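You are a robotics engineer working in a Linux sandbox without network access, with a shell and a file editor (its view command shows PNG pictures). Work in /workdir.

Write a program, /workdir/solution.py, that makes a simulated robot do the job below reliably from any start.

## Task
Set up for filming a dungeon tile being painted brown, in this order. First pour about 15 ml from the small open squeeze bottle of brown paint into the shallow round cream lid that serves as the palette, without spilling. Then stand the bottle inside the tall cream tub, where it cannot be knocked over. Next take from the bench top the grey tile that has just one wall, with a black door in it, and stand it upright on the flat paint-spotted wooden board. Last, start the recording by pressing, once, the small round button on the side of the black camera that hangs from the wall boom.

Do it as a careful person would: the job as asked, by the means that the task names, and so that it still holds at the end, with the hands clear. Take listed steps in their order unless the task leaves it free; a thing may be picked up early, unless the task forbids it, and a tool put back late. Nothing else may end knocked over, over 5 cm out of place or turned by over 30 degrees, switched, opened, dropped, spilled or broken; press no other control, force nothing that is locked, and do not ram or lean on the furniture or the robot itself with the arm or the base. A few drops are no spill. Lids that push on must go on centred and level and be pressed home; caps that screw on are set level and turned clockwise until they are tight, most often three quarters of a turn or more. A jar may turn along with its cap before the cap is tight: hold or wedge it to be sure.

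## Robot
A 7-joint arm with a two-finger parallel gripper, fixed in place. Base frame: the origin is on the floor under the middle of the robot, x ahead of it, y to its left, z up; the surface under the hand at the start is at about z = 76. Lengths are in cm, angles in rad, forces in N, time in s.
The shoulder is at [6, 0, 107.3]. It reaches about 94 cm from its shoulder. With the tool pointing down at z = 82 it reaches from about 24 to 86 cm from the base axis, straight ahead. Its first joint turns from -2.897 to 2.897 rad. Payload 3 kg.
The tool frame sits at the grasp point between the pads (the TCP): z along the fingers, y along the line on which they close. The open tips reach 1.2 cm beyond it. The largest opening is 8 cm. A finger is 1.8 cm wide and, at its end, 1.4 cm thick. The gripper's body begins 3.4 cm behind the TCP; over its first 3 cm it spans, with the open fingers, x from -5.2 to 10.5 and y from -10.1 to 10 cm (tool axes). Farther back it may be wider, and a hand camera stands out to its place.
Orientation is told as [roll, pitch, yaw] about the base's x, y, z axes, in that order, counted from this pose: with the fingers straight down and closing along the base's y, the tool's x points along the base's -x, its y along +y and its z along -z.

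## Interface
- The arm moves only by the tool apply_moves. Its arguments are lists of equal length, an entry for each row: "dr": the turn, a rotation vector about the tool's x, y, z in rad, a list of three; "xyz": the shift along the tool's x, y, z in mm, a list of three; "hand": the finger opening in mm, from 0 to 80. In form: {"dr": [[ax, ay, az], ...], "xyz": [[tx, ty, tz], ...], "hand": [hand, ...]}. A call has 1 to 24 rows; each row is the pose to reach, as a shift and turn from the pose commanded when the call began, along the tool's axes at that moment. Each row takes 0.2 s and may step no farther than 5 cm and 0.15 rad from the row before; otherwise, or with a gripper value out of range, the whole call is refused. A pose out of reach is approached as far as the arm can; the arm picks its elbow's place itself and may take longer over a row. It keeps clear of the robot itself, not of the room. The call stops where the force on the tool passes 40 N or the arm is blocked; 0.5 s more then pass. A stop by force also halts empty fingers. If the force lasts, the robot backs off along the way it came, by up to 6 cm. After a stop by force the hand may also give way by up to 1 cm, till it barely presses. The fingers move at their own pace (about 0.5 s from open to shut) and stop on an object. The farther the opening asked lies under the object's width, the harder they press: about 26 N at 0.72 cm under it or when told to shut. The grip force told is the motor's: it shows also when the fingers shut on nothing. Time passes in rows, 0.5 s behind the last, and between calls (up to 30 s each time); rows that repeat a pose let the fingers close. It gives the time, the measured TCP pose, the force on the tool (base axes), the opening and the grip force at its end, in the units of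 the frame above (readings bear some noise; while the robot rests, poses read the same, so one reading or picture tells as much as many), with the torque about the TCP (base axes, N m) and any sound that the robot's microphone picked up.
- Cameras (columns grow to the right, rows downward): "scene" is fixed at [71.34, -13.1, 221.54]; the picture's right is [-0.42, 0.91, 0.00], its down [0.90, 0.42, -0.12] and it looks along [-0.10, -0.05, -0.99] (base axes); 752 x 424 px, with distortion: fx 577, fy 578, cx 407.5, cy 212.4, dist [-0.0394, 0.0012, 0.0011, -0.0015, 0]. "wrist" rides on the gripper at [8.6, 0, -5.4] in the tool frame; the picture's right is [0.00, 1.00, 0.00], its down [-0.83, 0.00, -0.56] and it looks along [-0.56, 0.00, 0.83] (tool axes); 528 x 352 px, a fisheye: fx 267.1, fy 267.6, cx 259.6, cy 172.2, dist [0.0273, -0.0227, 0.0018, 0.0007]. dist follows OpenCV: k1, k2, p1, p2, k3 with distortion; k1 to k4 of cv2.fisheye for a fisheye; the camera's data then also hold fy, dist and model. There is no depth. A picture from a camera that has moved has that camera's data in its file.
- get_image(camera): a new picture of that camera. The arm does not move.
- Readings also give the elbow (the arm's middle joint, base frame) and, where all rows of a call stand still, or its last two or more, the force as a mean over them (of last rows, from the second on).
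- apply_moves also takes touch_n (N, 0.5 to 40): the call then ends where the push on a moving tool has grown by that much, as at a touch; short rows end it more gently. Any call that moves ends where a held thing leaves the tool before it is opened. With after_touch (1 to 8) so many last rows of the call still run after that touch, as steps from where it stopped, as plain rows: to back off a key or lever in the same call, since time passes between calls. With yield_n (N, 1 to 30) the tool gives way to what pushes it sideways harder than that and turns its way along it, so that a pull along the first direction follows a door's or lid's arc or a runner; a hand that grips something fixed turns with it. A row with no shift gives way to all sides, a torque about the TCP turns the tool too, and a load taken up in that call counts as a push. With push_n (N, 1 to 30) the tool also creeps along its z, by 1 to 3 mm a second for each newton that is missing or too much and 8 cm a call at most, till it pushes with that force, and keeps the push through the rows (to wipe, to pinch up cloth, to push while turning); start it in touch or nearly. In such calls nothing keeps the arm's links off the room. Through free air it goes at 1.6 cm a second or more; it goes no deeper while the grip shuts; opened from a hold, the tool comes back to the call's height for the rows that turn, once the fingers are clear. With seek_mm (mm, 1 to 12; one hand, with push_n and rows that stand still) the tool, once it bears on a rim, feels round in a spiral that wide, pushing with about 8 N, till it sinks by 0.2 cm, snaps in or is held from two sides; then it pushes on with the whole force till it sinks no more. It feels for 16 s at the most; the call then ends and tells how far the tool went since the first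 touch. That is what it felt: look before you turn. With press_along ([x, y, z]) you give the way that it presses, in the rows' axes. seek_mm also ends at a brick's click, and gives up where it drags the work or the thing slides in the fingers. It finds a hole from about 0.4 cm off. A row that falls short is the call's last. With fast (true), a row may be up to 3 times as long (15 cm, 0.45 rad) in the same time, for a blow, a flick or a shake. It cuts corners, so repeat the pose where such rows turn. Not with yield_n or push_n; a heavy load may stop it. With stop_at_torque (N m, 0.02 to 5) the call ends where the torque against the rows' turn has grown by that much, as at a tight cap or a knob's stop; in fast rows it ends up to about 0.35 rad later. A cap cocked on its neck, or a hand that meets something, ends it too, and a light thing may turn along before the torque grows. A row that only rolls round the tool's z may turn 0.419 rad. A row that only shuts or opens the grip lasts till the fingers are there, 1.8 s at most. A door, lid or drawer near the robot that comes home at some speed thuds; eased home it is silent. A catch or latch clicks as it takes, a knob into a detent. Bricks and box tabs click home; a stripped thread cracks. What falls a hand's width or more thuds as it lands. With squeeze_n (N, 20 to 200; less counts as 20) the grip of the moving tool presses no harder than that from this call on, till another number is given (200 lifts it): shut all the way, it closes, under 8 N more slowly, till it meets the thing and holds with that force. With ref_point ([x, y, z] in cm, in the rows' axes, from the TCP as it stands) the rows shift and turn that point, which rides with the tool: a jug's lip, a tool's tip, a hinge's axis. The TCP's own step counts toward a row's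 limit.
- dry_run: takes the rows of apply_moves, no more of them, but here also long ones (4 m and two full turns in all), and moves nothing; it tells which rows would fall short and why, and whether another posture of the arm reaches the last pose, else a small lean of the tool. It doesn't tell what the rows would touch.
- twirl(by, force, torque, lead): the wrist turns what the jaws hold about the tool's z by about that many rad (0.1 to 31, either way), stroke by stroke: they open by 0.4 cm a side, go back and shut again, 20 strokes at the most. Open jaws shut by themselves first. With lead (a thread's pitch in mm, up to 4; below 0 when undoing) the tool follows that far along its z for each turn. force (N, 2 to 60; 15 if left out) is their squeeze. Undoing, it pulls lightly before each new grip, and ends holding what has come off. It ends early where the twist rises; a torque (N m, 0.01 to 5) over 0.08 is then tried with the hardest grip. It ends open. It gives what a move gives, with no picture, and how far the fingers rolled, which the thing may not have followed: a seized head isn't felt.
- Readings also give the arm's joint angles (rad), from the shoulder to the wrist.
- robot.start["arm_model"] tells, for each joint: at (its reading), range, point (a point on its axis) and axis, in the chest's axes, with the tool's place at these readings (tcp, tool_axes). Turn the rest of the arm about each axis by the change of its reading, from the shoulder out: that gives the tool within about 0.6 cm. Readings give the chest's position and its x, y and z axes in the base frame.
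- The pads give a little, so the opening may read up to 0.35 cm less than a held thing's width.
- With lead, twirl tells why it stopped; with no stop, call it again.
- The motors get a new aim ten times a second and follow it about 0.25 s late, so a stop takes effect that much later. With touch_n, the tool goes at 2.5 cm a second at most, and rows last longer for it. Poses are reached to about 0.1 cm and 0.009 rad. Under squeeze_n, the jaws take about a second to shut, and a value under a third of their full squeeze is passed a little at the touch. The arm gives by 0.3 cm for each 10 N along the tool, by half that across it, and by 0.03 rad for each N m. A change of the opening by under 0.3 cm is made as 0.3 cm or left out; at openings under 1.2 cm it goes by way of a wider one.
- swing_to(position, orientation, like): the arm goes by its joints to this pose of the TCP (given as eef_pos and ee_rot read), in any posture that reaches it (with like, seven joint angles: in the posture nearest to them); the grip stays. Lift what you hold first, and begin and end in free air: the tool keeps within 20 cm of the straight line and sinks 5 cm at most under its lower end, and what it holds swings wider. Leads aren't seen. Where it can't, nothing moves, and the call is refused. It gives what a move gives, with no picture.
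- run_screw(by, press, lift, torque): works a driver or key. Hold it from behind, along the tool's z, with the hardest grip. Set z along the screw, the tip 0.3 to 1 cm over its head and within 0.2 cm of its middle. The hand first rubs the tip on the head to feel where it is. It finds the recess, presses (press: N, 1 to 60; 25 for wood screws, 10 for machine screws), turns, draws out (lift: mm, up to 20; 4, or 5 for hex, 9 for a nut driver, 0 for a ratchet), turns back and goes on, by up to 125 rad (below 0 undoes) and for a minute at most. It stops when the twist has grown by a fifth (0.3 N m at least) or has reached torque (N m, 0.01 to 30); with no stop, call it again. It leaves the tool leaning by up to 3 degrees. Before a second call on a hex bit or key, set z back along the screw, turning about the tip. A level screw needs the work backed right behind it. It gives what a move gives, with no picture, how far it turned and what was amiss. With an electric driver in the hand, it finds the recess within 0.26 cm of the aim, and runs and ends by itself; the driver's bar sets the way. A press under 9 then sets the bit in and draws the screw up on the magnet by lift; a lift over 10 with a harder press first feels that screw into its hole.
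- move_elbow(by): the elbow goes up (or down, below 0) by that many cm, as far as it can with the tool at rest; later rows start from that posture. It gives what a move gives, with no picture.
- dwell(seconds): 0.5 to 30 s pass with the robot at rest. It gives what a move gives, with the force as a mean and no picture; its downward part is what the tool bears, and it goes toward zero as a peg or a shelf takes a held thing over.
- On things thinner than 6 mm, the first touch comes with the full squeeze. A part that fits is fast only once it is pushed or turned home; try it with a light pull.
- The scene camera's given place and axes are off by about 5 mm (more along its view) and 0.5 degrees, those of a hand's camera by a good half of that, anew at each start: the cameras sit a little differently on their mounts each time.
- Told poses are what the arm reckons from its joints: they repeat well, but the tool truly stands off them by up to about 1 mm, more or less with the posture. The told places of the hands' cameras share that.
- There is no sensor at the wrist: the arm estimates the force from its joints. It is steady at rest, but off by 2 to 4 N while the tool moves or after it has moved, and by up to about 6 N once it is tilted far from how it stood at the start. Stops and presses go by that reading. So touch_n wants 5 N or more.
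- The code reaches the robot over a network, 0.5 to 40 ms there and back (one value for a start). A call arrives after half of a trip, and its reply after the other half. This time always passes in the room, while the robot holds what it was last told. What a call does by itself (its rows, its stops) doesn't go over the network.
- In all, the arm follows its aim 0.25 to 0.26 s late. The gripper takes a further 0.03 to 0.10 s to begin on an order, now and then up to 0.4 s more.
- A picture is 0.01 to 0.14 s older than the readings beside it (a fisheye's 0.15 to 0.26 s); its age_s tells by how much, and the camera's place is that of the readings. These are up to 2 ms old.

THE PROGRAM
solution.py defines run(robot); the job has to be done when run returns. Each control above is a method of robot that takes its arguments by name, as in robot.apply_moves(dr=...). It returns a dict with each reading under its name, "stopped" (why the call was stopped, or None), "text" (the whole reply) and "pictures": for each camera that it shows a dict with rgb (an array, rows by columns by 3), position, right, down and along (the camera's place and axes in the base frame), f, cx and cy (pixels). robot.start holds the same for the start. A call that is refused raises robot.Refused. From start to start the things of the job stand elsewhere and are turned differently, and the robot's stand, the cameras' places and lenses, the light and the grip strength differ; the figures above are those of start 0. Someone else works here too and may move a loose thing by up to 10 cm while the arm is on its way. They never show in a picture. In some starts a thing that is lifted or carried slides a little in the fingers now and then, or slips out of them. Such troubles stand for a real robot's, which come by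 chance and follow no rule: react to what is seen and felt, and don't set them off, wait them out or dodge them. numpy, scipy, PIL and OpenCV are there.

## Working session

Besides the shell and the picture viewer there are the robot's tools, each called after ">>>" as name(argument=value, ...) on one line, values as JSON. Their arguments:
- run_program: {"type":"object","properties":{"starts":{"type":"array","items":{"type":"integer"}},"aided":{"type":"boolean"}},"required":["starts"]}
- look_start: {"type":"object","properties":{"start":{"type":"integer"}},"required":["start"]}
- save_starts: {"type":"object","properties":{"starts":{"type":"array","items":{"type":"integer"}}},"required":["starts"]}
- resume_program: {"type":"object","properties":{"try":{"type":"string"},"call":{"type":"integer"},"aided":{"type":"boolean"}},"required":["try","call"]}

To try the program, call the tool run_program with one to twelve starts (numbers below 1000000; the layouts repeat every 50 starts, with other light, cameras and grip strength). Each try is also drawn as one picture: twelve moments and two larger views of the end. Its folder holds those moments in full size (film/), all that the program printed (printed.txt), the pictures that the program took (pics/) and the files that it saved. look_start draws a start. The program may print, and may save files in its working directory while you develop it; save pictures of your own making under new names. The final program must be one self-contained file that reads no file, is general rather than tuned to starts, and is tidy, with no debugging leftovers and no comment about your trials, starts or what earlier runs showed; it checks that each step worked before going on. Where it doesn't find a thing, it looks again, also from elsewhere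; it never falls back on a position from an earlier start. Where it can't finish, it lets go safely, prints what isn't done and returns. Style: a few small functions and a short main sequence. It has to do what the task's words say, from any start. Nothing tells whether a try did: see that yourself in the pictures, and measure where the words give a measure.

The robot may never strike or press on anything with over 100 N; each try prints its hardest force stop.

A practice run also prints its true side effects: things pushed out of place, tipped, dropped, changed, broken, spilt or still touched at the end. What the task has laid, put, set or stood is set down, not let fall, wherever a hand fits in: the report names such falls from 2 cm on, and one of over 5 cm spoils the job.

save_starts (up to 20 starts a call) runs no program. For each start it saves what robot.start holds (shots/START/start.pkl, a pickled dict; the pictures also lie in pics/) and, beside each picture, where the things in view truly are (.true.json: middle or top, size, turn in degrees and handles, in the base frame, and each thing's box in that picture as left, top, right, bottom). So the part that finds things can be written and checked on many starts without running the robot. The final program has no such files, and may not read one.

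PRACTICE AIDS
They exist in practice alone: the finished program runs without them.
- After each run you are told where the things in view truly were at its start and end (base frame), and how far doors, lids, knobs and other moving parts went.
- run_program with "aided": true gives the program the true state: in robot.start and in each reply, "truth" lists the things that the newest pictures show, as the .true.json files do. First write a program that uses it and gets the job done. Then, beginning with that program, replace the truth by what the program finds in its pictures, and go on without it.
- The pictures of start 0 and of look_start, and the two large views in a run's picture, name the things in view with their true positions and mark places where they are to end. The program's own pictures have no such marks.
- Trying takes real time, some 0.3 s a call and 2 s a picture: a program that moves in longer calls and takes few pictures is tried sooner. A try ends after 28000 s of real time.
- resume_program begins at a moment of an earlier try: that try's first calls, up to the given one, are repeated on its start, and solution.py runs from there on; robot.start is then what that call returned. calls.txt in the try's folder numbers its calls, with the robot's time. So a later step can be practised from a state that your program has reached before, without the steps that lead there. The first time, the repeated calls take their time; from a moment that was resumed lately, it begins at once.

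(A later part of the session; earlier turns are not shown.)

```bash
cd /workdir && cat src/c_arm.py src/d_scene.py
```

```text
# ---------------------------------------------------------------- the arm

# Balls (x, y, z, radius) round the links, from the shoulder with all joints at zero ...
LINK_BALLS = {
    2: [(0, 0, 14, 7), (2, 0, 23, 7), (8.2, 4, 31.6, 7.5), (8.2, -4, 31.6, 7.5)],
    3: [(1, 0, 41, 7)],
    4: [(0, 0, 47, 6), (0, 4, 52, 5.5), (0, 7.5, 57, 4), (0, 8.5, 63, 4), (0, 5.5, 70, 6)],
    5: [(0, 0, 70, 5.5), (-8.8, 0, 66.5, 5.5), (-8.8, 0, 72, 5)],
}
# ... and round the hand and its camera, in the tool frame.
HAND_BALLS = [(0, y, z, 2.9) for y in (-8, -4, 0, 4, 8) for z in (-5.7, -9)] + [
    (-3.2, 0, -7, 3), (-4, 0, -5, 1.6), (9.4, 0, -6.8, 2.5), (5.5, 0, -8.5, 1.6), (0, 0, -14, 5),
    (0, -6.5, -13.5, 3.2)]
LOAD_BALLS = {"bottle": [(0, 0, z, 1.9) for z in (1.2, 3.2, 5.2, 7.2)] + [(0, 0, 9.5, 0.9)],
              "tile": [(x, y, 1.2, 1.9) for x in (-1.3, 1.3) for y in (-1.3, 1.3)]
              + [(WALL_MIDDLE, y, 4.5, 1.6) for y in (-1.4, 1.4)]}
# What the hand camera sees of a shut finger on the +y side, and of the hand's body.
FINGER = [box((-1, 1), (-0.1, 1.55), (-0.6, 1.2)),
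          np.r_[box((-1, 1), (0.7, 1.8), [-0.4]), box((-1, 1), (1.1, 2.8), (-2, -3.5))]]
PALM = [box((-2, 1), (y, y + 3), (-3.05, -6)) for y in range(-12, 12, 3)]
POST, POST_RADIUS = np.array([-15.3, 17.1]), 3.0  # the upright on the robot's own stand
REST = np.array([0, -0.3, 0, 2.0, 0, 1.4, -0.7])
FOLDED = np.array([0, -0.7, 0, 2.3, 0, 1.54, 0])


class Arm:
    """Kinematics, clearance and movements of the robot."""

    def __init__(self, robot):
        self.robot, self.now = robot, robot.start
        model = robot.start["arm_model"]
        chest = shift(*robot.start["chest position"])
        self.low, self.high = np.array(model["range"]).T
        self.axes, self.points = np.array(model["axis"]), apply(chest, model["point"])
        self.axes /= np.linalg.norm(self.axes, axis=1, keepdims=True)
        self.zero = np.array(model["at"])
        self.tool = chest @ shift(*model["tcp"])
        self.tool[:3, :3] = Rotation.from_matrix(np.transpose(model["tool_axes"])).as_matrix()
        straight = np.linalg.inv(self.links(np.zeros((1, 7)))[:, 0]) @ shift(*self.points[1])
        self.balls = [(j, apply(straight[j], np.array(b)[:, :3]), np.array(b)[:, 3])
                      for j, b in LINK_BALLS.items()]
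        wrist = robot.start["pictures"]["wrist"]
        self.misplaced = self.mount_error(View(wrist))
        self.eye = apply(np.linalg.inv(self.pose), wrist["position"]) + self.misplaced
        self.sight = self.pose[:3, :3].T @ wrist["along"]
        self.opening = 8.0
        self.held, self.grip = None, None  # what is in the hand, and the tool's pose in its frame
        self.obstacles = cKDTree([[0, 0, 0]])

    @property
    def joints(self):
        return np.array(self.now["joint angles"])

    @property
    def pose(self):
        pose = shift(*self.now["eef_pos"])
        pose[:3, :3] = Rotation.from_euler("xyz", self.now["ee_rot"]).as_matrix()
        return pose @ DOWN

    def links(self, joints):
        """For each joint and posture, how the link behind it has moved since the start."""
        moved = np.tile(np.eye(4), (7, len(joints), 1, 1))
        for j, (axis, point) in enumerate(zip(self.axes, self.points)):
            cross = np.cross(np.eye(3), axis)
            angle = (joints[:, j] - self.zero[j])[:, None, None]
            spin = np.eye(3) + np.sin(angle) * cross + (1 - np.cos(angle)) * (cross @ cross)
            moved[j, :, :3, :3], moved[j, :, :3, 3] = spin, point - spin @ point
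            if j:
                moved[j] = moved[j - 1] @ moved[j]
        return moved

    def forward(self, joints):
        return self.links(np.atleast_2d(joints))[6] @ self.tool

    def solve(self, poses, joints, rounds):
        """Least-change inverse kinematics; gives the postures and which of them are there."""
        for _ in range(rounds):
            links = self.links(joints)
            tool = links[6] @ self.tool
            axes = np.einsum("jnab,jb->nja", links[:, :, :3, :3], self.axes)
            points = np.einsum("jnab,jb->nja", links[:, :, :3], np.c_[self.points, np.ones(7)])
            rates = np.concatenate([np.cross(axes, tool[:, None, :3, 3] - points) / 30, axes], 2)
            spin = Rotation.from_matrix(poses[:, :3, :3] @ tool[:, :3, :3].swapaxes(1, 2))
            error = np.c_[(poses - tool)[:, :3, 3] / 30, spin.as_rotvec()]
            damped = rates.swapaxes(1, 2) @ rates + 5e-4 * np.eye(6)
            step = (rates @ np.linalg.solve(damped, error[..., None]))[..., 0]
            step /= np.maximum(1, abs(step).max(1, keepdims=True) / 0.4)
            joints = np.clip(joints + step, self.low + 0.05, self.high - 0.05)
        return joints, np.linalg.norm(error, axis=1) < 4e-3

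    def body(self, joints):
        """The balls round arm, hand and load: their centres for each posture, and their radii."""
        links = self.links(joints)
        hand = np.array(HAND_BALLS + [(0, side * (self.now["finger_gap"] / 2 + y), z, r) for side in (-1, 1)
                                      for y, z, r in ((0.7, 0.2, 1.1), (1.8, -2.2, 1.3))])
        if self.held:
            load = np.array(LOAD_BALLS[self.held])
            hand = np.r_[hand, np.c_[apply(np.linalg.inv(self.grip), load[:, :3]), load[:, 3]]]
        balls = self.balls + [(6, apply(self.tool, hand[:, :3]), hand[:, 3])]
        centres = [c @ links[j, :, :3, :3].swapaxes(1, 2) + links[j, :, None, :3, 3] for j, c, _ in balls]
        return np.concatenate(centres, 1), np.concatenate([r for _, _, r in balls])

    def clearance(self, joints):
        """The least room between the balls and the obstacles, the bench or the robot's trunk."""
        centres, radii = self.body(joints)
        room = np.minimum(self.obstacles.query(centres, distance_upper_bound=12)[0], 12)
        room = np.minimum(room, centres[..., 2] - BENCH + 1)
        room = np.minimum(room, np.linalg.norm(centres[..., :2] - POST, axis=2) - POST_RADIUS + 1)
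        trunk = centres[:, 10:] - self.points[1]
        trunk[..., 2] = np.maximum(trunk[..., 2] - 10, 0)
        room[:, 10:] = np.minimum(room[:, 10:], np.linalg.norm(trunk, axis=2) - 12)
        return (room - radii).min(1)

    def rate(self, ways, joints, enough):
        """Follows ways of poses from these postures; gives their least room and their strain."""
        room, strain = np.full(len(ways), float(enough)), np.zeros(len(ways))
        joints, alive = joints.copy(), np.arange(len(ways))
        for step in range(ways.shape[1]):
            new, there = self.solve(ways[alive, step], joints[alive], 5)
            there &= abs(new - joints[alive]).max(1) < 0.7
            joints[alive] = new
            slack = np.minimum(new - self.low, self.high - new).min(1)
            slack = np.minimum(slack, new[:, 3] - 0.45)
            strain[alive] = np.maximum(strain[alive], np.maximum(0, 0.3 - slack) * 10)
            room[alive] = np.where(there & (slack > 0.08), np.minimum(room[alive], self.clearance(new)), -99)
            alive = alive[room[alive] > -1]
            if not len(alive):
                break
        return room, strain

    def plan(self, ways, costs=0.0, need=0.5, enough=3.0, tries=4):
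        """Ranks ways (lists of poses) by room, ease and cost; gives (number, first posture)s."""
        ways = np.array(ways)
        number = np.tile(np.arange(len(ways)), tries)
        seeds = np.tile(REST, (len(number), 1))
        seeds[:, 0] = np.arctan2(ways[number, 0, 1, 3], ways[number, 0, 0, 3])
        seeds += RANDOM.normal(size=seeds.shape) * [0.3, 0.3, 0.4, 0.3, 0.8, 0.5, 1.3]
        seeds[:len(ways)] = self.joints
        joints, there = self.solve(ways[number, 0], seeds, 25)
        number, joints = number[there], joints[there]
        if not len(number):
            return []
        room, strain = self.rate(ways[number], joints, enough)
        cost = ((costs + np.zeros(len(ways)))[number] - room + strain + 0.3 * abs(joints[:, 2])
                + 0.25 * np.linalg.norm(joints - self.joints, axis=1))
        self.last_plan = number, room, strain, cost
        return [(number[k], joints[k]) for k in np.argsort(cost) if room[k] >= need]

    def spare(self, joints):
        """Clearance, but none where a held thing would lean too far."""
        room = self.clearance(joints)
        if self.held:
            room[self.forward(joints)[:, 2, :3] @ self.grip[2, :3] < np.cos(58 * DEG)] = -99
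        return room

    def route(self, goal, margin=3.0):
        """Postures that lead clear of everything to goal (a lazy road map), or None."""
        ends = np.array([self.joints, goal])
        spread = np.array([0.5, 0.4, 0.4, 0.4, 0.6, 0.5, 0.8]) * RANDOM.uniform(0.15, 1, (2500, 1))
        nodes = ends[0] + RANDOM.uniform(-0.1, 1.1, (2500, 1)).clip(0, 1) * (goal - ends[0])
        nodes = np.clip(nodes + RANDOM.normal(size=nodes.shape) * spread, self.low + 0.1, self.high - 0.1)
        nodes = np.r_[ends, nodes[self.spare(nodes) > margin + 1][:250]]
        length = np.linalg.norm((nodes[:, None] - nodes) * [2, 2, 1.5, 1.5, 1, 1, 0.7], axis=2)
        cost, checked = length + 0.15 * length ** 2 + 0.3, set()
        cost[0, 1] = cost[1, 0] = length[0, 1] + 0.01
        tight = np.minimum(self.clearance(ends) - 0.3, margin)
        for _ in range(400):
            before, path = dijkstra(cost, indices=1, return_predecessors=True)[1], [0]
            while path[-1] > 1 or len(path) == 1:
                path.append(before[path[-1]])
            if path[-1] < 0:
                return None
            for a, b in set(zip(path, path[1:])) - checked:
                part = np.linspace(0, 1, int(length[a, b] / 0.06) + 3)
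                need = np.interp(part, [0, 1], [tight[k] if k < 2 else margin for k in (a, b)])
                need = np.minimum(margin, need + np.minimum(part, 1 - part) * length[a, b] * 2)
                if (self.spare(nodes[a] + part[:, None] * (nodes[b] - nodes[a])) < need).any():
                    cost[a, b] = cost[b, a] = np.inf
                else:
                    checked.add((a, b))
            if checked >= set(zip(path, path[1:])):
                return nodes[path]
        return None

    def swing(self, joints):
        pose = self.forward(joints)[0]
        angles = Rotation.from_matrix((pose @ DOWN)[:3, :3]).as_euler("xyz")
        self.now = self.robot.swing_to(position=pose[:3, 3].tolist(), orientation=angles.tolist(),
                                       like=joints.tolist())
        self.check_hold()
        if self.now["stopped"]:
            raise Trouble("the arm was stopped on its way: " + self.now["stopped"])

    def check_hold(self):
        if self.held and abs(self.now["finger_gap"] - WIDTHS[self.held]) > 0.6:
            raise Slip(f"the {self.held} slipped")

    def travel(self, goal):
        """Takes the arm clear of everything to a posture; tells whether it got there."""
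        path = self.route(goal)
        if path is None:
            return False
        try:
            for a, b in zip(path, path[1:]):
                for posture in np.linspace(a, b, int(abs(b - a).max() / 0.7) + 2)[1:]:
                    self.swing(posture)
        except self.robot.Refused:
            return False
        return True

    def move(self, *goals, step=2.5, swivel=0.1, rest=1, **options):
        """Moves the tool straight through these poses; tells why it was stopped, if so."""
        rows = [self.pose]
        for goal in goals:
            distance, angle = apart(rows[-1], goal)
            rows += list(between(rows[-1], goal, int(max(distance / step, angle / swivel)) + 1))
        rows = rows[1:] + rows[-1:] * rest
        for k in range(0, len(rows), 24):
            steps = np.linalg.inv(self.pose) @ rows[k:k + 24]
            self.now = self.robot.apply_moves(
                dr=Rotation.from_matrix(steps[:, :3, :3]).as_rotvec().tolist(),
                xyz=(steps[:, :3, 3] * 10).tolist(), hand=[self.opening * 10] * len(steps), **options)
            self.check_hold()
            if self.now["stopped"]:
                break
        return self.now["stopped"]

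    def open(self, opening):
        self.held, self.opening = None, opening
        self.move(self.pose, rest=3, squeeze_n=20)

    def gaze(self, target, heading, dip, distance, aside=0.0):
        """The tool pose at which the hand camera looks down at target, turned aside by so much."""
        lean = np.pi / 2 - dip - np.arccos(self.sight[2])
        eye = shift(*target) @ turn("z", heading) @ turn("y", dip) @ shift(-distance)
        return eye @ turn("z", aside) @ turn("y", -dip) @ leaning(0, lean) @ shift(*-self.eye)

    def mount_error(self, view):
        """How far the hand camera is from its told place, judged by the pads' edges in its picture."""
        y = self.now["finger_gap"] / 2 + 0.9
        edges = [(np.linspace((0.9, y, -0.25), (0.9, y, 0.95), 8), (0, 0.1, 0)),
                 (np.linspace((0.7, y, -0.45), (-0.6, y, -0.45), 8), (0, 0, -0.15)),
                 (np.linspace((0.9, y + 0.1, 1.15), (0.9, y + 0.4, 1.15), 3), (0, 0, -0.12))]
        sides = [np.concatenate([(line + sign * np.array(to_white)) * (1, mirror, 1)
                                 for line, to_white in edges for mirror in (-1, 1)]) for sign in (1, -1)]

        def contrast(errors):
            white, black = [view.sample(view.light, apply(self.pose, side - np.reshape(errors, (-1, 1, 3))))
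                            for side in sides]
            return np.tanh(white - black).mean(1)

        errors = box(*[np.linspace(-1.2, 1.2, 25)] * 3)
        return climb(lambda error: contrast(error)[0], errors[np.argmax(contrast(errors))], [0.05] * 3, 4)[0]

    def view(self, picture):
        centres, radii = self.body(self.joints[None])
        parts = [ball(centre, radius * 1.1 + 0.3) for centre, radius in zip(centres[0], radii)]
        if picture["model"] != "fisheye":
            return View(picture, parts)
        half = self.now["finger_gap"] / 2
        hand = PALM + [(part + (0, half, 0)) * (1, side, 1) for part in FINGER for side in (-1, 1)]
        return View(picture, parts[:4] + [apply(self.pose, part) for part in hand],
                    self.pose[:3, :3] @ self.misplaced)

    def look(self, camera="wrist"):
        return self.view(self.robot.get_image(camera=camera)["pictures"][camera])


# ---------------------------------------------------------------- the bench

def solid(parts, per_cm=2):
    """Points that fill these convex parts."""
    share = np.linspace(0, 1, 13)[:, None, None, None]
    points = np.concatenate([(p[:, None] * share + p * (1 - share)).reshape(-1, 3) for p in parts])
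    return np.unique((points * per_cm).round(), axis=0) / per_cm


THINGS = {"board": 7.5, "bottle": 1.6, "lid": 2.9, "tub": 3.7, "tile": 3.2}  # with their radii
SOLIDS = {name: solid([points for _, points in SHAPES[name]]) for name in THINGS}
SOLIDS["camera"] = solid([points for _, points in SHAPES["camera"][:3]]
                         + rod((-0.5, 2, 31), BOOM[1], 2, 3) + rod(*BOOM[1:], 2.5, 2))
CLEAR_CUP = solid([rings((2.8, 0), (4, 10))])  # only the dark water in it shows


class Scene:
    """Where the things of the job stand, and how high all else on the bench reaches."""

    def __init__(self, arm):
        self.arm, self.places, self.cups = arm, {}, []
        self.cells = grid((0, 0), 115, 1.0)
        self.levels = np.arange(0, 42, 1.5)
        self.heights = np.where(np.linalg.norm(self.cells[..., :2], axis=2) > 33, 42.0, 0.0)
        self.drift = np.zeros(3)
        above = arm.robot.start["pictures"]["scene"]
        self.middle = above["position"] + np.multiply(
            above["along"], (BENCH - above["position"][2]) / above["along"][2])

    def carve(self, view):
        """Wherever the view goes through to the mat or the floor, nothing stands that high."""
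        free = (view.fitness("mat") + view.fitness("floor")) * view.open > 0.06 + view.fitness("black")
        free = np.pad(cv2.erode(cv2.medianBlur(np.uint8(free), 7), cv2.getStructuringElement(cv2.MORPH_ELLIPSE, (5, 5))), 1)
        for level in self.levels:
            rows, columns = np.nonzero(self.heights > level)
            pixels = view.project(self.cells[rows, columns] + (0, 0, level)) + 1.5
            u, v = np.clip(pixels, 0, np.array(free.shape[::-1]) - 1).astype(int).T
            self.heights[rows[free[v, u] > 0], columns[free[v, u] > 0]] = level

    def unblock(self, view):
        """Leaves out of a view what the boom and the thing in the hand hide."""
        arm = self.arm
        poses = {"camera": standing(self.places["camera"])}
        if arm.held:
            poses[arm.held] = arm.pose @ np.linalg.inv(arm.grip)
        view.hide([apply(pose, (points[:, None] + ball(0, 0.3)[::7]).reshape(-1, 3))
                   for name, pose in poses.items() for _, points in SHAPES[name]])
        return view

    def look(self, camera="wrist"):
        view = self.arm.look(camera)
        if camera == "scene":
            view.eye = view.eye + self.drift
        self.carve(view)
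        return view

    def avoid(self, but=None):
        """Tells the arm what to keep clear of."""
        full = self.levels + 0.1 < self.heights[..., None]
        full[..., 0] = False
        rows, columns, levels = np.nonzero(full & ~binary_erosion(full, border_value=1))
        points = [self.cells[rows, columns] + self.levels[levels, None] * (0, 0, 1)]
        points += [apply(standing(place), CLEAR_CUP) for place in self.cups]
        points += [apply(standing(place), SOLIDS[name]) for name, place in self.places.items()
                   if name not in (but, self.arm.held)]
        self.arm.obstacles = cKDTree(np.concatenate(points))

    def go(self, ways, costs=0.0, but=None, **options):
        """Takes the arm to the first pose of the best of these ways and gives its number.

        The ways themselves may come close to the thing named in but."""
        self.avoid(but)
        ranked = self.arm.plan(ways, costs, **options)
        self.avoid()
        for number, joints in ranked[:8]:
            if self.arm.travel(joints):
                return number
        raise Trouble("no clear way for the arm")

    def spot(self, name, views, middle, reach):
        """Notes the thing's place if these views show it within reach of middle."""
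        found = find(name, views, middle, reach)
        good = bool(found) and found[0][0] > 0.25
        if good:
            self.places[name] = found[0][1]
        return good

    def survey(self):
        """Looks over the bench from the folded arm, from more sides until all is found."""
        arm, hand, above = self.arm, [], []
        ahead = np.arctan2(self.middle[1], self.middle[0] - 6)
        here = np.clip(arm.joints[0] - ahead, -0.4, 0.4)
        for sides in ([here, np.copysign(0.75, here), -np.copysign(0.75, here)], [-0.3, 0.3], [1.1, -1.1]):
            for side in sides:
                arm.travel(FOLDED + [np.clip(ahead + side, -2.4, 1.65), 0, 0, 0, 0, 0, 0.65 * side])
                hand.append(arm.look())
                above.append(arm.look("scene"))
                if len(hand) == 1 and self.spot("camera", hand + above, self.middle, 70):
                    arm.obstacles = cKDTree(apply(standing(self.places["camera"]), SOLIDS["camera"]))
            if self.take_stock(hand, above[-2:]):
                return
        raise Trouble("not found: " + ", ".join(sorted({"camera", *THINGS} - set(self.places))))

    def take_stock(self, hand, above):
        """Finds all things and obstacles in these views; tells whether nothing is missing."""
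        views, self.places = hand + above, {}
        if not (self.spot("camera", views, self.middle, 70)
                and self.spot("board", [self.unblock(view) for view in views], self.middle, 70)):
            return False
        by_hand, from_above = (fit("board", some, self.places["board"], False)[0] for some in (hand, above))
        drift = np.clip(by_hand - from_above, -2.5, 2.5) * (1, 1, 0)
        self.drift += drift
        for view in above:
            view.eye = view.eye + drift
        if not all([self.spot(name, views, self.middle, 70) for name in ("camera", *THINGS)[1:]]):
            return False
        self.cups = [place for quality, place in find("cup", views, self.middle, 70, 8) if quality > 0.2]
        for view in views:
            self.carve(view)
        for name, radius in THINGS.items():
            self.heights[np.linalg.norm(self.cells[..., :2] - self.places[name][:2], axis=2) < radius + 2] = 0
        return True

    def gaze(self, name, distances, shun=None):
        """Brings the hand camera to look at a thing, past what is held; gives its heading."""
        target = (*self.places[name][:2], BENCH + 2)
        options = list(product(HEADINGS, (40 * DEG, 50 * DEG, 62 * DEG), distances,
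                               (-0.45, 0.45) if self.arm.held else (0,)))
        costs = [abs(dip - 0.87) * 4 + distance / 3 + (0 if shun is None else 4 * np.cos(heading - shun))
                 for heading, dip, distance, _ in options]
        ways = [[self.arm.gaze(target, *option)] for option in options]
        return options[self.go(ways, costs, need=1.5, tries=2)][0]

    def inspect(self, name):
        """Measures a thing in a near look, and gives that view."""
        for _ in range(4):
            self.gaze(name, (17, 21, 26))
            view = self.look()
            if self.confirm(name, view):
                return view
        raise Trouble(f"the {name} doesn't stay in its place")

    def search(self, name):
        """Looks for a thing that isn't where it was, from one side after another."""
        views, heading = [], None
        for reach in (14, 20, 35):
            heading = self.gaze(name, (30 + reach / 2, 40 + reach / 2), heading)
            views += [self.unblock(self.look(camera)) for camera in ("wrist", "scene")]
            if self.spot(name, views, self.places[name], reach):
                return
        raise Trouble(f"the {name} isn't to be found")

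    def confirm(self, name, view=None):
        """Measures a thing from where the hand is, or searches; tells whether it has stayed put."""
        view, old = self.unblock(view or self.look()).lenient(), self.places[name]
        place, sharpness = refine(name, [view], old)
        note("confirm", name, (place - old).round(2), round(sharpness, 2))
        if sharpness < 0.38 or np.linalg.norm((place - old) * (1, 1, 4)) > 1.8:
            self.search(name)
            return False
        self.places[name] = place
        return True

    def reach(self, name, way, options, costs, **limits):
        """Goes to the head of the best way(pose of the thing, *option); gives that option."""
        for _ in range(4):
            ways = [way(standing(self.places[name]), *option) for option in options]
            option = options[self.go(ways, costs, but=name, **limits)]
            if self.confirm(name):
                return option
        raise Trouble(f"the {name} doesn't stay in its place")
```

```bash
cd /workdir && cat src/e_job.py dev_log.py
```

```text
# ---------------------------------------------------------------- taking and setting down

def take(scene, name, grips, costs, opening):
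    """Picks a thing up with the best of these grips (tool poses in the thing's frame)."""
    arm = scene.arm

    def way(thing, grip):
        return [thing @ grip @ shift(z=-back) for back in (11, 8, 5, 2.5, 0)] + [
            shift(z=up) @ thing @ grip for up in (3, 6)]

    for _ in range(4):
        arm.open(opening)
        grip, = scene.reach(name, way, [(grip,) for grip in grips], costs)
        arm.move(way(standing(scene.places[name]), grip)[2])
        if not scene.confirm(name):
            continue
        poses = way(standing(scene.places[name]), grip)
        if not arm.move(poses[4], touch_n=10):
            arm.open(0)
            if abs(arm.now["finger_gap"] - WIDTHS[name]) < 0.4:
                arm.held, arm.grip = name, grip
                arm.move(poses[-1], step=1.5)
                return
            arm.open(opening)
        arm.move(poses[0])
        scene.search(name)
    raise Trouble(f"the {name} can't be gripped")


def refit_grip(arm, view):
    """Allows for a slide of the held thing in the fingers."""
    def grip(x, z, angle, y=0):
        return arm.grip @ shift(x, y, z) @ turn("y", angle)

    def score(slide):
        contrast, length = view.contour(SHAPES[arm.held], arm.pose @ np.linalg.inv(grip(*slide)))
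        return contrast / (length + 20) - 0.03 * np.linalg.norm(np.multiply(slide[:3], (1, 1, 10)))

    view.lenient()
    slide, sharpness = climb(score, (0, 0, 0, 0), (0.3, 0.3, 0.06, 0.1), 5)
    note("slide", slide.round(2), round(sharpness, 2))
    arm.grip = grip(*slide[:3])


def set_down(scene, goal, opening):
    """Lowers the held thing till it stands at the pose goal, lets go and draws the hand up."""
    arm, name = scene.arm, scene.arm.held
    tool = goal @ arm.grip
    touched = arm.move(shift(z=2.5) @ tool, touch_n=8) or arm.move(shift(z=-0.3) @ tool, step=0.25, touch_n=5)
    note("down", touched, (arm.pose - tool)[:3, 3].round(2), arm.now["force"])
    arm.open(opening)
    scene.places[name] = np.array([goal[0, 3], goal[1, 3], np.arctan2(goal[1, 0], goal[0, 0])])
    arm.move(shift(z=4) @ tool, step=1)
    arm.move(shift(z=4) @ tool @ shift(z=-7))
    scene.look()


# ---------------------------------------------------------------- pouring

WANTED, ML_PER_CM, PUDDLE_HEIGHT = 15.0, 20.0, 0.6
FIRST_TILT, ML_PER_DEGREE = 86.0, 2.5


def pouring(lid, heading, height, tilt):
    """The pose of the bottle that has its lip over the lid's middle at this tilt."""
    height = max(height, BOTTLE_HEIGHT * np.cos(tilt) + 1.05 * np.sin(tilt) + 2.5)
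    return (shift(*lid[:3, 3]) @ turn("z", heading) @ shift(0.9, 0, height) @ turn("y", tilt)
            @ shift(-MOUTH_RADIUS, 0, -BOTTLE_HEIGHT))


def gauge(view, place):
    """The ml in the lid: by the paint's height on the far wall, or by the spread of a first puddle."""
    lid = standing([*place[:2], np.arctan2(*(place[:2] - view.eye[:2])[::-1])])
    floor = box(np.linspace(-0.6, 2.3, 20), np.linspace(-2.3, 2.3, 30), [PUDDLE_HEIGHT])
    floor = apply(lid, floor[np.linalg.norm(floor[:, :2], axis=1) < 2.3])[None]
    covered = np.mean(view.sample(view.tint, floor)[..., 1] > 0.7)
    ochre = np.exp(view.light) * np.maximum(view.tint[..., 1] - 0.35, 0)
    heights = np.linspace(0.2, LID_HEIGHT, 65)
    wall = view.sample(ochre, apply(lid, [rings((LID_BORE, z), count=150)[np.r_[-20:21]] for z in heights]))
    painted = wall > 0.5 * np.maximum(wall.max(0), 0.7 * np.percentile(view.sample(ochre, floor), 70))
    level = np.median((painted * heights[:, None]).max(0))
    note("  covered", round(covered, 2), "level", round(level, 2))
    return 8 * covered if covered < 0.8 else max(7.0, ML_PER_CM * (level - LID_FLOOR))


def pour(scene):
    """Tilts the bottle a little farther each time, till the lid holds what is wanted."""
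    arm, tilt = scene.arm, None

    def way(heading, roll, height):
        return [pouring(standing(scene.places["lid"]), heading, height, angle * DEG) @ turn("z", roll) @ arm.grip
                for angle in np.linspace(52, tilt, 5)]

    options = list(product(HEADINGS, (0, -0.3, 0.3, -0.6, 0.6), (4.4, 6.5)))
    costs = [2 * abs(roll) + height for _, roll, height in options]
    for _ in range(8):
        view = scene.inspect("lid")
        amount = gauge(view, scene.places["lid"])
        brief(f"ml {amount:.1f}")
        if amount > WANTED - 1.2:
            return
        tilt = FIRST_TILT if tilt is None else tilt + np.clip((WANTED - amount) / ML_PER_DEGREE, 0.5, 4)
        refit_grip(arm, scene.look())
        option = options[scene.go([way(*option) for option in options], costs, but="lid", tries=2)]
        brief(f"tilt {tilt:.1f}")
        note("pour option", np.round(option, 2))
        scene.look()
        poses = way(*option)
        arm.move(*poses[1:], swivel=0.08)
        arm.now = arm.robot.dwell(seconds=12)
        arm.move(*poses[-2::-1], swivel=0.08, rest=8)
    raise Trouble("the lid doesn't fill")


def stow_bottle(scene):
    """Lowers the bottle into the tub as deep as the fingers, which don't fit in, allow."""
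    arm = scene.arm

    def way(tub, heading):
        upright = shift(*tub[:3, 3]) @ turn("z", heading)
        return [upright @ shift(x, 0, z) @ arm.grip for x, z in ((-6, 10), (0, 10), (0, 7), (0, 4), (0, 1.6))]

    heading, = scene.reach("tub", way, list(product(HEADINGS)), 0.0)
    refit_grip(arm, scene.look())
    arm.move(way(standing(scene.places["tub"]), heading)[1])
    tips = apply(arm.grip, box((-0.9, 0.9), [0], [1.1]))[:, 2].min()
    set_down(scene, standing([*scene.places["tub"][:2], heading], BENCH + max(TUB_FLOOR, TUB_HEIGHT + 0.5 - tips)), 6.0)


def move_tile(scene):
    arm = scene.arm
    leans = np.array([0, -15, 15, -30, -45, -60]) * DEG
    spots = list(product(HEADINGS, [0]))

    def way(board, heading, aside, grip=None):
        tool = board @ turn("z", heading) @ shift(aside, 0, BOARD_HEIGHT) @ (arm.grip if grip is None else grip)
        return [shift(z=z) @ tool for z in (9, 6, 3, 0)]

    grips = [shift(WALL_MIDDLE, 0, 4.8) @ leaning(side * np.pi / 2, lean) for lean in leans for side in (-1, 1)]
    scene.avoid("board")
    costs = []
    for grip, lean in zip(grips, np.repeat(leans, 2)):
        possible = arm.plan([way(standing(scene.places["board"]), *spot, grip) for spot in spots], need=2)
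        costs.append(abs(lean) * 1.5 + (0 if len(possible) > 5 else 3 if possible else 30))
    take(scene, "tile", grips, costs, 4.5)
    heading, aside = scene.reach("board", way, spots, 0.0)
    refit_grip(arm, scene.look())
    goal = standing(scene.places["board"]) @ turn("z", heading) @ shift(aside, 0, BOARD_HEIGHT)
    arm.move(shift(z=6) @ goal @ arm.grip)
    set_down(scene, goal, 4.0)


# ---------------------------------------------------------------- the button

def brightest(views, poses, middle, bright, dark):
    """The one of these poses of the camera at which a circle about middle is brighter than others."""
    total = 0
    for view in views:
        light = [view.sample(view.light, (apply(turn("y", np.pi / 2), rings((radius, 0), count=20)) + middle)
                             @ poses[:, :3, :3].swapaxes(1, 2) + poses[:, None, :3, 3])
                 for radius in (bright, *dark)]
        total += np.tanh(3 * (light[0] - np.max(light[1:], 0))).mean(1) / len(views)
    return poses[np.argmax(total)], total.max()


def find_button(views, camera):
    """The camera's pose by the bright ring of the button and the knob's cap, and how clear they are."""
    for reach, count in ((1.8, 29), (0.15, 7)):
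        line = np.linspace(-reach, reach, count)
        poses = np.array([camera @ shift(*step) for step in box(line, line, line[abs(line) < 0.3])])
        camera, ring = brightest(views, poses, BUTTON, 0.47, (0.2, 0.8))
    poses = np.array([camera @ shift(*BUTTON) @ turn("z", angle * DEG) @ shift(*-BUTTON) for angle in range(-18, 19)])
    camera, cap = brightest(views, poses, KNOB, 0.15, (0.5,))
    note("ring", round(ring, 2), "cap", round(cap, 2))
    return camera, ring


def presses(eye):
    """Tool poses in the camera's frame that put a corner of the shut fingers on the button, and their costs."""
    fingers = solid([box((-0.9, 0.9), (-1.42, 1.42), (-0.5, 1.15)),
                     np.r_[box((-0.9, 0.9), (-1.5, 1.5), [-0.5]), box((-0.9, 0.9), (-2.7, 2.7), [-2.1])]], 8)
    tools, costs = [], []
    for heading, dip, spin in product((-16, -8, 0, 15, 30), (-30, -15, 0, 15, 30, 45), range(0, 360, 15)):
        tool = leaning(heading * DEG, (90 - dip) * DEG) @ turn("z", spin * DEG)
        corners = apply(tool, box((-0.8, 0.8), (-1.3, 1.3), [1.15]))
        second, lead = corners[np.argsort(corners[:, 0])[-2:]]
        tool = shift(*(BUTTON - lead)) @ tool
        beside = apply(tool, fingers) - KNOB
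        room = np.linalg.norm(beside[beside[:, 0] > -0.4, 1:], axis=1).min() - KNOB_RADIUS
        sight = BUTTON - apply(tool @ shift(z=-6), eye)
        square = sight[0] / np.linalg.norm(sight)
        if room > 0.3 and lead[0] - second[0] > 0.15 and square > 0.6:
            tools.append(tool)
            costs.append(-6 * room - 6 * square)
    return tools, np.array(costs)


def press_button(scene):
    arm = scene.arm
    arm.open(0)
    tools, costs = presses(arm.eye)

    def way(camera, tool):
        return [camera @ shift(0, -3, 1) @ tool @ shift(z=-9), camera @ tool @ shift(z=-4), camera @ shift(-2.5) @ tool]

    camera = standing(scene.places["camera"])
    tool = tools[scene.go([way(camera, tool) for tool in tools], costs, need=0.3)]
    views = [scene.look()]
    camera, clear = find_button(views, camera)
    arm.move(way(camera, tool)[1])
    views.append(scene.look())
    camera, clear = find_button(views, camera)
    brief(f"button {apply(camera, BUTTON).round(2)} yaw {np.arctan2(camera[1, 0], camera[0, 0]) / DEG:.0f} q {clear:.2f} axis {tool[:3, 2].round(2)}")
    arm.move(way(camera, tool)[2], camera @ shift(-1.2) @ tool, touch_n=6)
    before = arm.now
    touched = arm.move(camera @ shift(1.0) @ tool, step=0.1, touch_n=7)
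    brief(f"depth {(np.linalg.inv(camera) @ arm.pose - tool)[:3, 3].round(2)} {bool(touched)}")
    note(before["force"], arm.now["text"])
    scene.look()
    arm.move(*way(camera, tool)[::-1])
    note(arm.now["text"])
    scene.look()


# ---------------------------------------------------------------- the job

def run(robot):
    scene = Scene(Arm(robot))
    scene.survey()
    grips = [turn("z", heading) @ shift(z=8.0) @ leaning(0, 40 * DEG) for heading in HEADINGS]
    scene.places["bottle"][2] = 0
    take(scene, "bottle", grips, 0.0, 8)
    scene.arm.grip = shift(z=8.0) @ leaning(0, 40 * DEG)
    pour(scene)
    stow_bottle(scene)
    move_tile(scene)
    press_button(scene)

# ---- development wrapper: logs every call
import pickle,time,traceback,sys
_run=run
class _Rec:
    def __init__(s,robot): s.r=robot; s.start=robot.start; s.Refused=robot.Refused; s.log=[]; s.now=robot.start; s.seen={}; s.was=False; s.note(robot.start)
    def note(s,r):
        for t in r.get('truth',[]):
            c=np.array(t['centre']); o=s.seen.get(t['name'])
            if o is not None and 'clear mix' not in t['name'] and np.linalg.norm(c-o)>0.25 and not any(k in t['name'] and _S and _S[0].arm.held==n for k,n in (('stone paint bottle','bottle'),('single','tile'))):
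                (note if any(k in t['name'] for k in ('stone paint bottle','single')) and s.was else brief)(f"MOVED {t['name']} {o}->{c} tilt {t.get('tilt')} call {len(s.log)}")
            s.seen[t['name']]=c
    def __getattr__(s,n):
        def f(**k):
            st=[x.name for x in traceback.extract_stack()[:-1] if x.filename.endswith('solution.py')]
            try: r=getattr(s.r,n)(**k)
            except s.Refused as e: brief(f'REFUSED {n} {str(e)[:80]}'); raise
            if n!='get_image':
                s.now=r
                if r['stopped']: (note if 'as much as was asked' in r['stopped'] and st[-2] in ('set_down','press_button') else brief)(f"STOP {len(s.log)+1} {st[-2]} {r['stopped'][:75]}")
                if 'sound' in r['text'].lower() or r.get('sound'): brief(f'SOUND {len(s.log)+1} {st[-2]} '+str([l for l in r['text'].split(chr(10)) if 'sound' in l.lower()]))
            a=_S[0].arm if _S else None
            if a and a.held: s.was=True
            if a and 'move_tile' in st and not a.held and 'set_down' not in st and n!='get_image' and 'take' in st: s.was=False
            s.log.append(dict(call=n,args=k,stack=st,now=s.now,reply=r,held=a and a.held,grip=a and a.grip,places=dict(_S[0].places) if _S else {}))
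            if n=='get_image': s.note(r)
            return r
        return f
_S=[]
_init=Scene.__init__
def _i(self,arm): _init(self,arm); _S.append(self)
Scene.__init__=_i
def run(robot):
    rec=_Rec(robot); t=time.process_time()
    try: _run(rec)
    except Exception as e: note(traceback.format_exc()); brief('EXC '+repr(e)+' '+'>'.join(x.name for x in traceback.extract_tb(e.__traceback__)[2:]))
    print(' | '.join(BRIEF),'| cpu',round(time.process_time()-t)); open('notes.txt','w').write(chr(10).join(NOTES))
    pickle.dump((robot.start,rec.log,_S and (_S[0].heights,_S[0].cups)),open('log.pkl','wb'))
```

```bash
cd /workdir && cat lib.py && cat t17.py && cat rv.py && cat ex11.py dev_restore.py && ls runs | tail -30
```

```text
import glob,types,pickle,json,time,sys
for f in sorted(glob.glob('/workdir/src/[a-y]_*.py')): exec(compile(open(f).read(),f,'exec'))
from truth import truth,bench,start,rz,SH
import vis
def fake(st): return types.SimpleNamespace(start=st)
def draw(view,name,place,im=None,z=BENCH,col=(255,0,255)):
    im=view.camera['rgb'].copy() if im is None else im
    for c,p in SHAPES[name]: cv2.polylines(im,[view.outline(apply(standing(place,z),p))],True,col,1,cv2.LINE_AA,4)
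    return im
def wrap(a,p=360): return (a+p/2)%p-p/2
def true_place(s,n):
    if n=='camera':
        b=bench(s)
        if b is None: return None
        y=b[1]+np.arctan2(-.94,.33); return np.array([*(b[0]-rz(y)@BUTTON)[:2],y])
    t=truth(s)[n]; return np.array([*t['centre'][:2],t['yaw']*DEG])
def load_run(folder,with_start=True):
    st,log=pickle.load(open(folder+'/log.pkl','rb')); arm=Arm(fake(st)); V=[]
    if with_start: V=[('s0',arm.view(st['pictures']['scene'])),('w0',arm.view(st['pictures']['wrist']))]
    for n,now,r in log:
        arm.now=now; arm.opening=now['finger_gap']
        V.append((n,arm.view(list(r['pictures'].values())[0])))
    return arm,V
def show(ims,cols,out='v/a.png'):
    from mont import mont
    mont([np.ascontiguousarray((np.dstack([i]*3) if i.ndim==2 else i[...,::-1]).clip(0,255).astype(np.uint8)) for i in ims],cols,out)
def offline_scene(s):
    f=sorted(glob.glob(f'runs/013_start{s}'))[-1]
    arm,V=load_run(f,False); sc=Scene(arm)
    ok=sc.take_stock([v for n,v in V[1::2]],[v for n,v in V[2::2]])
    return sc,ok,V
def height_picture(sc,half=55,k=5):
    c=sc.middle[:2].round().astype(int); H=np.pad(sc.heights,60)[c[0]+175-half:c[0]+175+half,c[1]+175-half:c[1]+175+half]
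    im=cv2.applyColorMap((np.sqrt(H/42)*255).astype(np.uint8),cv2.COLORMAP_TURBO)[...,::-1]
    im=cv2.resize(np.ascontiguousarray(im),None,fx=k,fy=k,interpolation=0)
    P=lambda p:(int((p[1]-c[1]+half+.5)*k),int((p[0]-c[0]+half+.5)*k))
    for n,p in sc.places.items(): cv2.circle(im,P(p),int(THINGS.get(n,4)*k),(255,255,255),1); cv2.putText(im,n[:3],P(p),0,.4,(255,255,255))
    for p in sc.cups: cv2.circle(im,P(p),4*k,(255,0,255),1)
    return im
class Run:
    def __init__(s,folder):
        s.start,s.log,extra=pickle.load(open('runs/'+folder+'/log.pkl','rb')); s.arm=Arm(fake(s.start)); s.scene=Scene(s.arm)
        if extra: s.scene.heights,s.scene.cups=extra
        s.pics=[k+1 for k,e in enumerate(s.log) if e['call']=='get_image']
    def at(s,k):
        e=s.log[k-1]; a=s.arm; a.now=e['now']; a.held=e['held']; a.grip=e['grip']; s.scene.places={n:np.array(p) for n,p in e['places'].items()}
        s.truth={SH.get(t['name'],t['name']):t for t in e['reply'].get('truth',[])}
        if e['call']=='get_image': return a.view(list(e['reply']['pictures'].values())[0])
    def where(s,k): return '>'.join(x for x in s.log[k-1]['stack'][2:] if x not in('look','f','<listcomp>'))
    def picture(s,k,lines=True):
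        v=s.at(k); im=v.camera['rgb'].copy()
        if lines:
            for n,p in s.scene.places.items():
                if n!=s.arm.held and (np.r_[p[:2],80]-v.eye)@v.axes[2]>3: draw(v,n,p,im)
            if s.arm.held:
                for c,p in SHAPES[s.arm.held]: cv2.polylines(im,[v.outline(apply(s.arm.pose@np.linalg.inv(s.arm.grip),p))],True,(0,255,0),1,cv2.LINE_AA,4)
        cv2.putText(im,f'{k} {s.where(k)}',(20,14),0,0.45,(255,255,0)); return cv2.resize(im,(528,352))
def crop(v,p,half=45,k=4):
    u,w=v.project([*p[:2],77]).round().astype(int); im=np.pad(v.camera['rgb'],((half,half),(half,half),(0,0)))[w:w+2*half,u:u+2*half]
    return cv2.resize(im,None,fx=k,fy=k,interpolation=cv2.INTER_CUBIC)
def unroll(v,place):
    away=np.arctan2(*(place[:2]-v.eye[:2])[::-1])+np.linspace(-1.2,1.2,240)[:,None]
    z=np.linspace(2.8,-0.6,171)
    wall=np.stack(np.broadcast_arrays(LID_BORE*np.cos(away),LID_BORE*np.sin(away),z),-1)+(*place[:2],BENCH)
    im=v.sample(v.rgb,wall).transpose(1,0,2).copy()
    for h in (0.25,1.0,1.75): im[int(round((2.8-h)*50)),::20]=(255,0,255)
    return cv2.resize(im,(360,256))
def side_view(v,p):
    a=np.arctan2(*(v.eye[:2]-p[:2])[::-1])+np.linspace(-1.3,1.3,90)[None]; z=np.linspace(10,2,321)[:,None]
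    pts=np.stack(np.broadcast_arrays(1.5*np.cos(a),1.5*np.sin(a),z),-1)+(*p[:2],BENCH)
    im=(v.sample(v.rgb,pts)*1.6).clip(0,255)
    for h in range(3,10): im[(10-h)*40,:6]=(255,0,255)
    return im
note=brief=print
def binding(arm,way,q):
    worst=(99,)
    for i,p in enumerate(way):
        q,ok=arm.solve(p[None],q.reshape(1,7),8); c,rad=arm.body(q); d,j=arm.obstacles.query(c[0]); d=d-rad; b=np.argmin(d)
        d2=c[0,:,2]-BENCH+1-rad
        if d[b]<worst[0]: worst=(d[b].round(1),'step',i,'ball',int(b),(arm.obstacles.data[j[b]]-(0,0,76)).round().tolist())
        if d2.min()<worst[0]: worst=(d2.min().round(1),'step',i,'ball',int(np.argmin(d2)),'bench')
    return worst
from lib import *
I=[];J=[]
for f in sys.argv[1].split(','):
    r=Run(f)
    for k in [k for k in r.pics if r.where(k)=='pour>inspect'][1:]:
        v=r.scene.unblock(r.at(k)).lenient(); p,q=refine('lid',[v],r.scene.places['lid']); note=lambda *a:None
        im=np.r_[crop(v,p,50,3.6),unroll(v,p)]; cv2.putText(im,f'{f[4:]} {k} {gauge(v,p):.1f}',(5,20),0,.6,(255,255,0)); I.append(cv2.resize(im,None,fx=.7,fy=.7))
show(I,min(6,len(I)))
from lib import *
r=Run(sys.argv[1]); ks=eval(sys.argv[2]) if len(sys.argv)>2 else None
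if ks is None: print([(k,r.where(k)) for k in r.pics])
else: show([r.picture(k) for k in ks],min(3,len(ks)))
import pickle,glob
def run(robot):
    t=robot.start['time_s']; p=robot.start.get('eef_pos')
    C=[(abs(e['now']['time_s']-t)+np.abs(np.subtract(e['now']['eef_pos'],p)).sum(),f,k+1) for f in open('/workdir/which.txt').read().split() for k,e in enumerate(pickle.load(open('/workdir/runs/'+f+'/log.pkl','rb'))[1]) if e['call']=='get_image']
    _,folder,call=min(C); print(min(C))
    arm,scene=restore(robot,folder,int(call))
    lid=scene.places['lid']
    def way(x,y,h): return [pouring(standing([x,y,0]),h,9,t*DEG)@arm.grip for t in (45,70,95,110,125)]
    options=[(lid[0]+d*np.cos(a),lid[1]+d*np.sin(a),h) for d in (14,22) for a in HEADINGS[::3] for h in HEADINGS[::2]]
    ok=lambda x,y: scene.heights[int(x)+115-4:int(x)+115+5,int(y)+115-4:int(y)+115+5].max()<2 and np.hypot(x,y)>45 and all(np.hypot(x-p[0],y-p[1])>THINGS.get(n,0)+6 for n,p in scene.places.items() if n!='camera')
    options=[o for o in options if ok(*o[:2])]
    o=options[scene.go([way(*o) for o in options])]
    arm.move(*way(*o))
    for _ in range(3): robot.dwell(seconds=25)

import pickle
def restore(robot,folder,call):
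    st,log,extra=pickle.load(open('/workdir/runs/'+folder+'/log.pkl','rb'))
    now=robot.start; robot.start=st; arm=Arm(robot); scene=Scene(arm); e=log[call-1]
    arm.now=now if 'eef_pos' in now else e['now']
    scene.heights,scene.cups=extra; scene.places={n:np.array(p) for n,p in e['places'].items()}; arm.held,arm.grip=e['held'],e['grip']
    arm.opening=0 if arm.held else arm.now['finger_gap']
    return arm,scene
013_start14
013_start2
013_start20
013_start27
013_start3
013_start4
013_start5
014_start0
014_start24
015_start0
016_start0
017_start0
018_start0
018_start24
019_start0
019_start24
020_start0
021_start0
022_start0
023_start0
024_start0
025_start24
026_start24
027_start0
027_start1
027_start3
028_start0
028_start1
028_start24
028_start3
```

```bash
cd /workdir && cat runs/028_start24/notes.txt; echo; ls runs/028_start24; cat runs/028_start24/printed.txt; cat runs/028_start24/calls.txt | cut -c1-150 | head -80
```

```text
confirm bottle [0.33 0.1  0.  ] 0.74
confirm bottle [-0.08  0.    0.  ] 0.63
confirm lid [0.25 0.08 0.  ] 0.77
  covered 0.05 level 1.42
ml 0.4
slide [ 0.08 -0.08  0.   -0.2 ] 0.62
tilt 86.0
pour option [3.14 0.   4.4 ]
confirm lid [-0.12 -0.22  0.  ] 0.81
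  covered 0.87 level 0.45
ml 7.0
slide [ 0.04 -0.08  0.   -0.22] 0.57
tilt 89.2
pour option [2.62 0.   4.4 ]
confirm lid [0.12 0.08 0.  ] 0.78
  covered 0.79 level 0.73
ml 6.3
slide [-0.04 -0.02 -0.   -0.11] 0.57
tilt 92.7
pour option [2.36 0.   4.4 ]
confirm lid [ 0.   -0.02  0.  ] 0.79
  covered 0.84 level 1.08
ml 17.5
confirm tub [0.35 0.2  0.  ] 0.79
slide [ 0.    0.04  0.   -0.09] 0.02
down None [ 0.04  0.02 -0.28] [0.5, 1.3, 1.3]
MOVED earth stone paint bottle [69.6 51.5 91.1]->[72.9 56.9 81.5] tilt 0 call 69
confirm tile [0.4  0.18 0.01] 0.55
confirm tile [0.   0.08 0.01] 0.48
confirm board [0.05 0.17 0.03] 0.81
slide [ 0.15 -0.17  0.02 -0.36] 0.42
STOP 86 set_down stopped in row 13: the force on the tool changed by as much as was asked; t
down stopped in row 13: the force on the tool changed by as much as was asked; the commanded pose now lies on the row's line, as far along as the tool got [ 0.03  0.02 -0.12] [-0.4, 0.2, 1.4]
MOVED single doorway tile [21.1 42.5 88.6]->[21.3 42.5 79.5] tilt 0 call 90
ring 0.88 cap 0.79
ring 0.88 cap 0.56
button [ 54.3   24.73 103.5 ] yaw -45 q 0.88 axis [ 0.96 -0.13 -0.26]
STOP 99 press_button stopped in row 21: the force on the tool changed by as much as was asked; t
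depth [0.21 0.04 0.05] True
[0.8, 0.6, -0.3] time_s: 199.0
eef_pos: [52.96, 25.28, 102.59]
ee_rot: [-1.307, -0.003, 0.654]
force: [-1.5, 1.8, -0.9]
moment: [-0.18, 0.08, 0.19]
finger_gap: 0.0
gripper_force: 29.5
joint angles: [0.735, 0.229, 0.133, 2.149, -1.26, 1.543, 0.834]
elbow: [16.5, 11.0, 136.2]
joints allow a turn about the tool's z of: [1.222, -4.363]
chest position: [-0.02, -0.0, 107.3]
chest axes: [[1.0, 0.0, 0.0001], [0.0, 1.0, 0.0], [-0.0001, 0.0, 1.0]]
heard: click
stopped in row 21: the force on the tool changed by as much as was asked; the commanded pose now lies on the row's line, as far along as the tool got
time_s: 201.2
eef_pos: [45.44, 30.08, 105.85]
ee_rot: [-1.305, -0.003, 0.654]
force: [0.8, 1.8, -1.2]
moment: [-0.25, 0.17, -0.05]
finger_gap: 0.0
gripper_force: 29.6
joint angles: [0.834, 0.166, 0.225, 2.145, -1.131, 1.696, 0.829]
elbow: [13.5, 11.01, 137.1]
joints allow a turn about the tool's z of: [1.222, -4.363]
chest position: [-0.01, -0.0, 107.3]
chest axes: [[1.0, 0.0, 0.0], [0.0, 1.0, 0.0], [0.0, 0.0, 1.0]]
calls.txt
film
film.png
log.pkl
notes.txt
pics
printed.txt
solution.py
ml 0.4 | tilt 86.0 | ml 7.0 | tilt 89.2 | ml 6.3 | tilt 92.7 | ml 17.5 | button [ 54.3   24.73 103.5 ] yaw -45 q 0.88 axis [ 0.96 -0.13 -0.26] | depth [0.21 0.04 0.05] True | cpu 35
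1 1.8 s swing_to
2 1.9 s get_image
3 1.9 s get_image
4 5.3 s swing_to
5 5.3 s get_image
6 5.4 s get_image
7 7.0 s swing_to
8 8.6 s swing_to
9 10.1 s swing_to
10 10.1 s get_image
11 10.2 s get_image
12 28.3 s apply_moves
13 30.7 s swing_to
14 32.3 s swing_to
15 33.9 s swing_to
16 35.5 s swing_to
17 35.5 s get_image
18 37.1 s apply_moves
19 37.1 s get_image
20 40.2 s apply_moves
21 43.6 s apply_moves
22 45.1 s apply_moves
23 48.0 s swing_to
24 50.0 s swing_to
25 50.0 s get_image
26 50.2 s get_image
27 53.4 s swing_to
28 54.4 s swing_to
29 54.4 s get_image
30 56.9 s apply_moves
31 69.5 s dwell
32 73.2 s apply_moves
33 75.2 s swing_to
34 76.4 s swing_to
35 76.4 s get_image
36 76.7 s get_image
37 79.1 s swing_to
38 80.4 s swing_to
39 80.4 s get_image
40 83.8 s apply_moves
41 96.3 s dwell
42 100.6 s apply_moves
43 102.8 s swing_to
44 103.9 s swing_to
45 103.9 s get_image
46 104.2 s get_image
47 106.5 s swing_to
48 107.8 s swing_to
49 108.8 s swing_to
50 108.8 s get_image
51 112.2 s apply_moves
52 124.7 s dwell
53 129.3 s apply_moves
54 131.0 s swing_to
55 132.3 s swing_to
56 133.6 s swing_to
57 133.6 s get_image
58 136.1 s swing_to
59 137.4 s swing_to
60 138.7 s swing_to
61 138.7 s get_image
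62 139.0 s get_image
63 140.6 s apply_moves
64 143.6 s apply_moves
65 146.5 s apply_moves
66 148.1 s apply_moves
67 149.8 s apply_moves
68 151.1 s apply_moves
69 151.2 s get_image
70 153.8 s apply_moves
71 155.7 s swing_to
72 157.0 s swing_to
73 157.0 s get_image
74 158.5 s apply_moves
75 158.6 s get_image
76 161.5 s apply_moves
77 164.2 s apply_moves
78 165.8 s apply_moves
79 167.9 s swing_to
80 169.4 s swing_to
```

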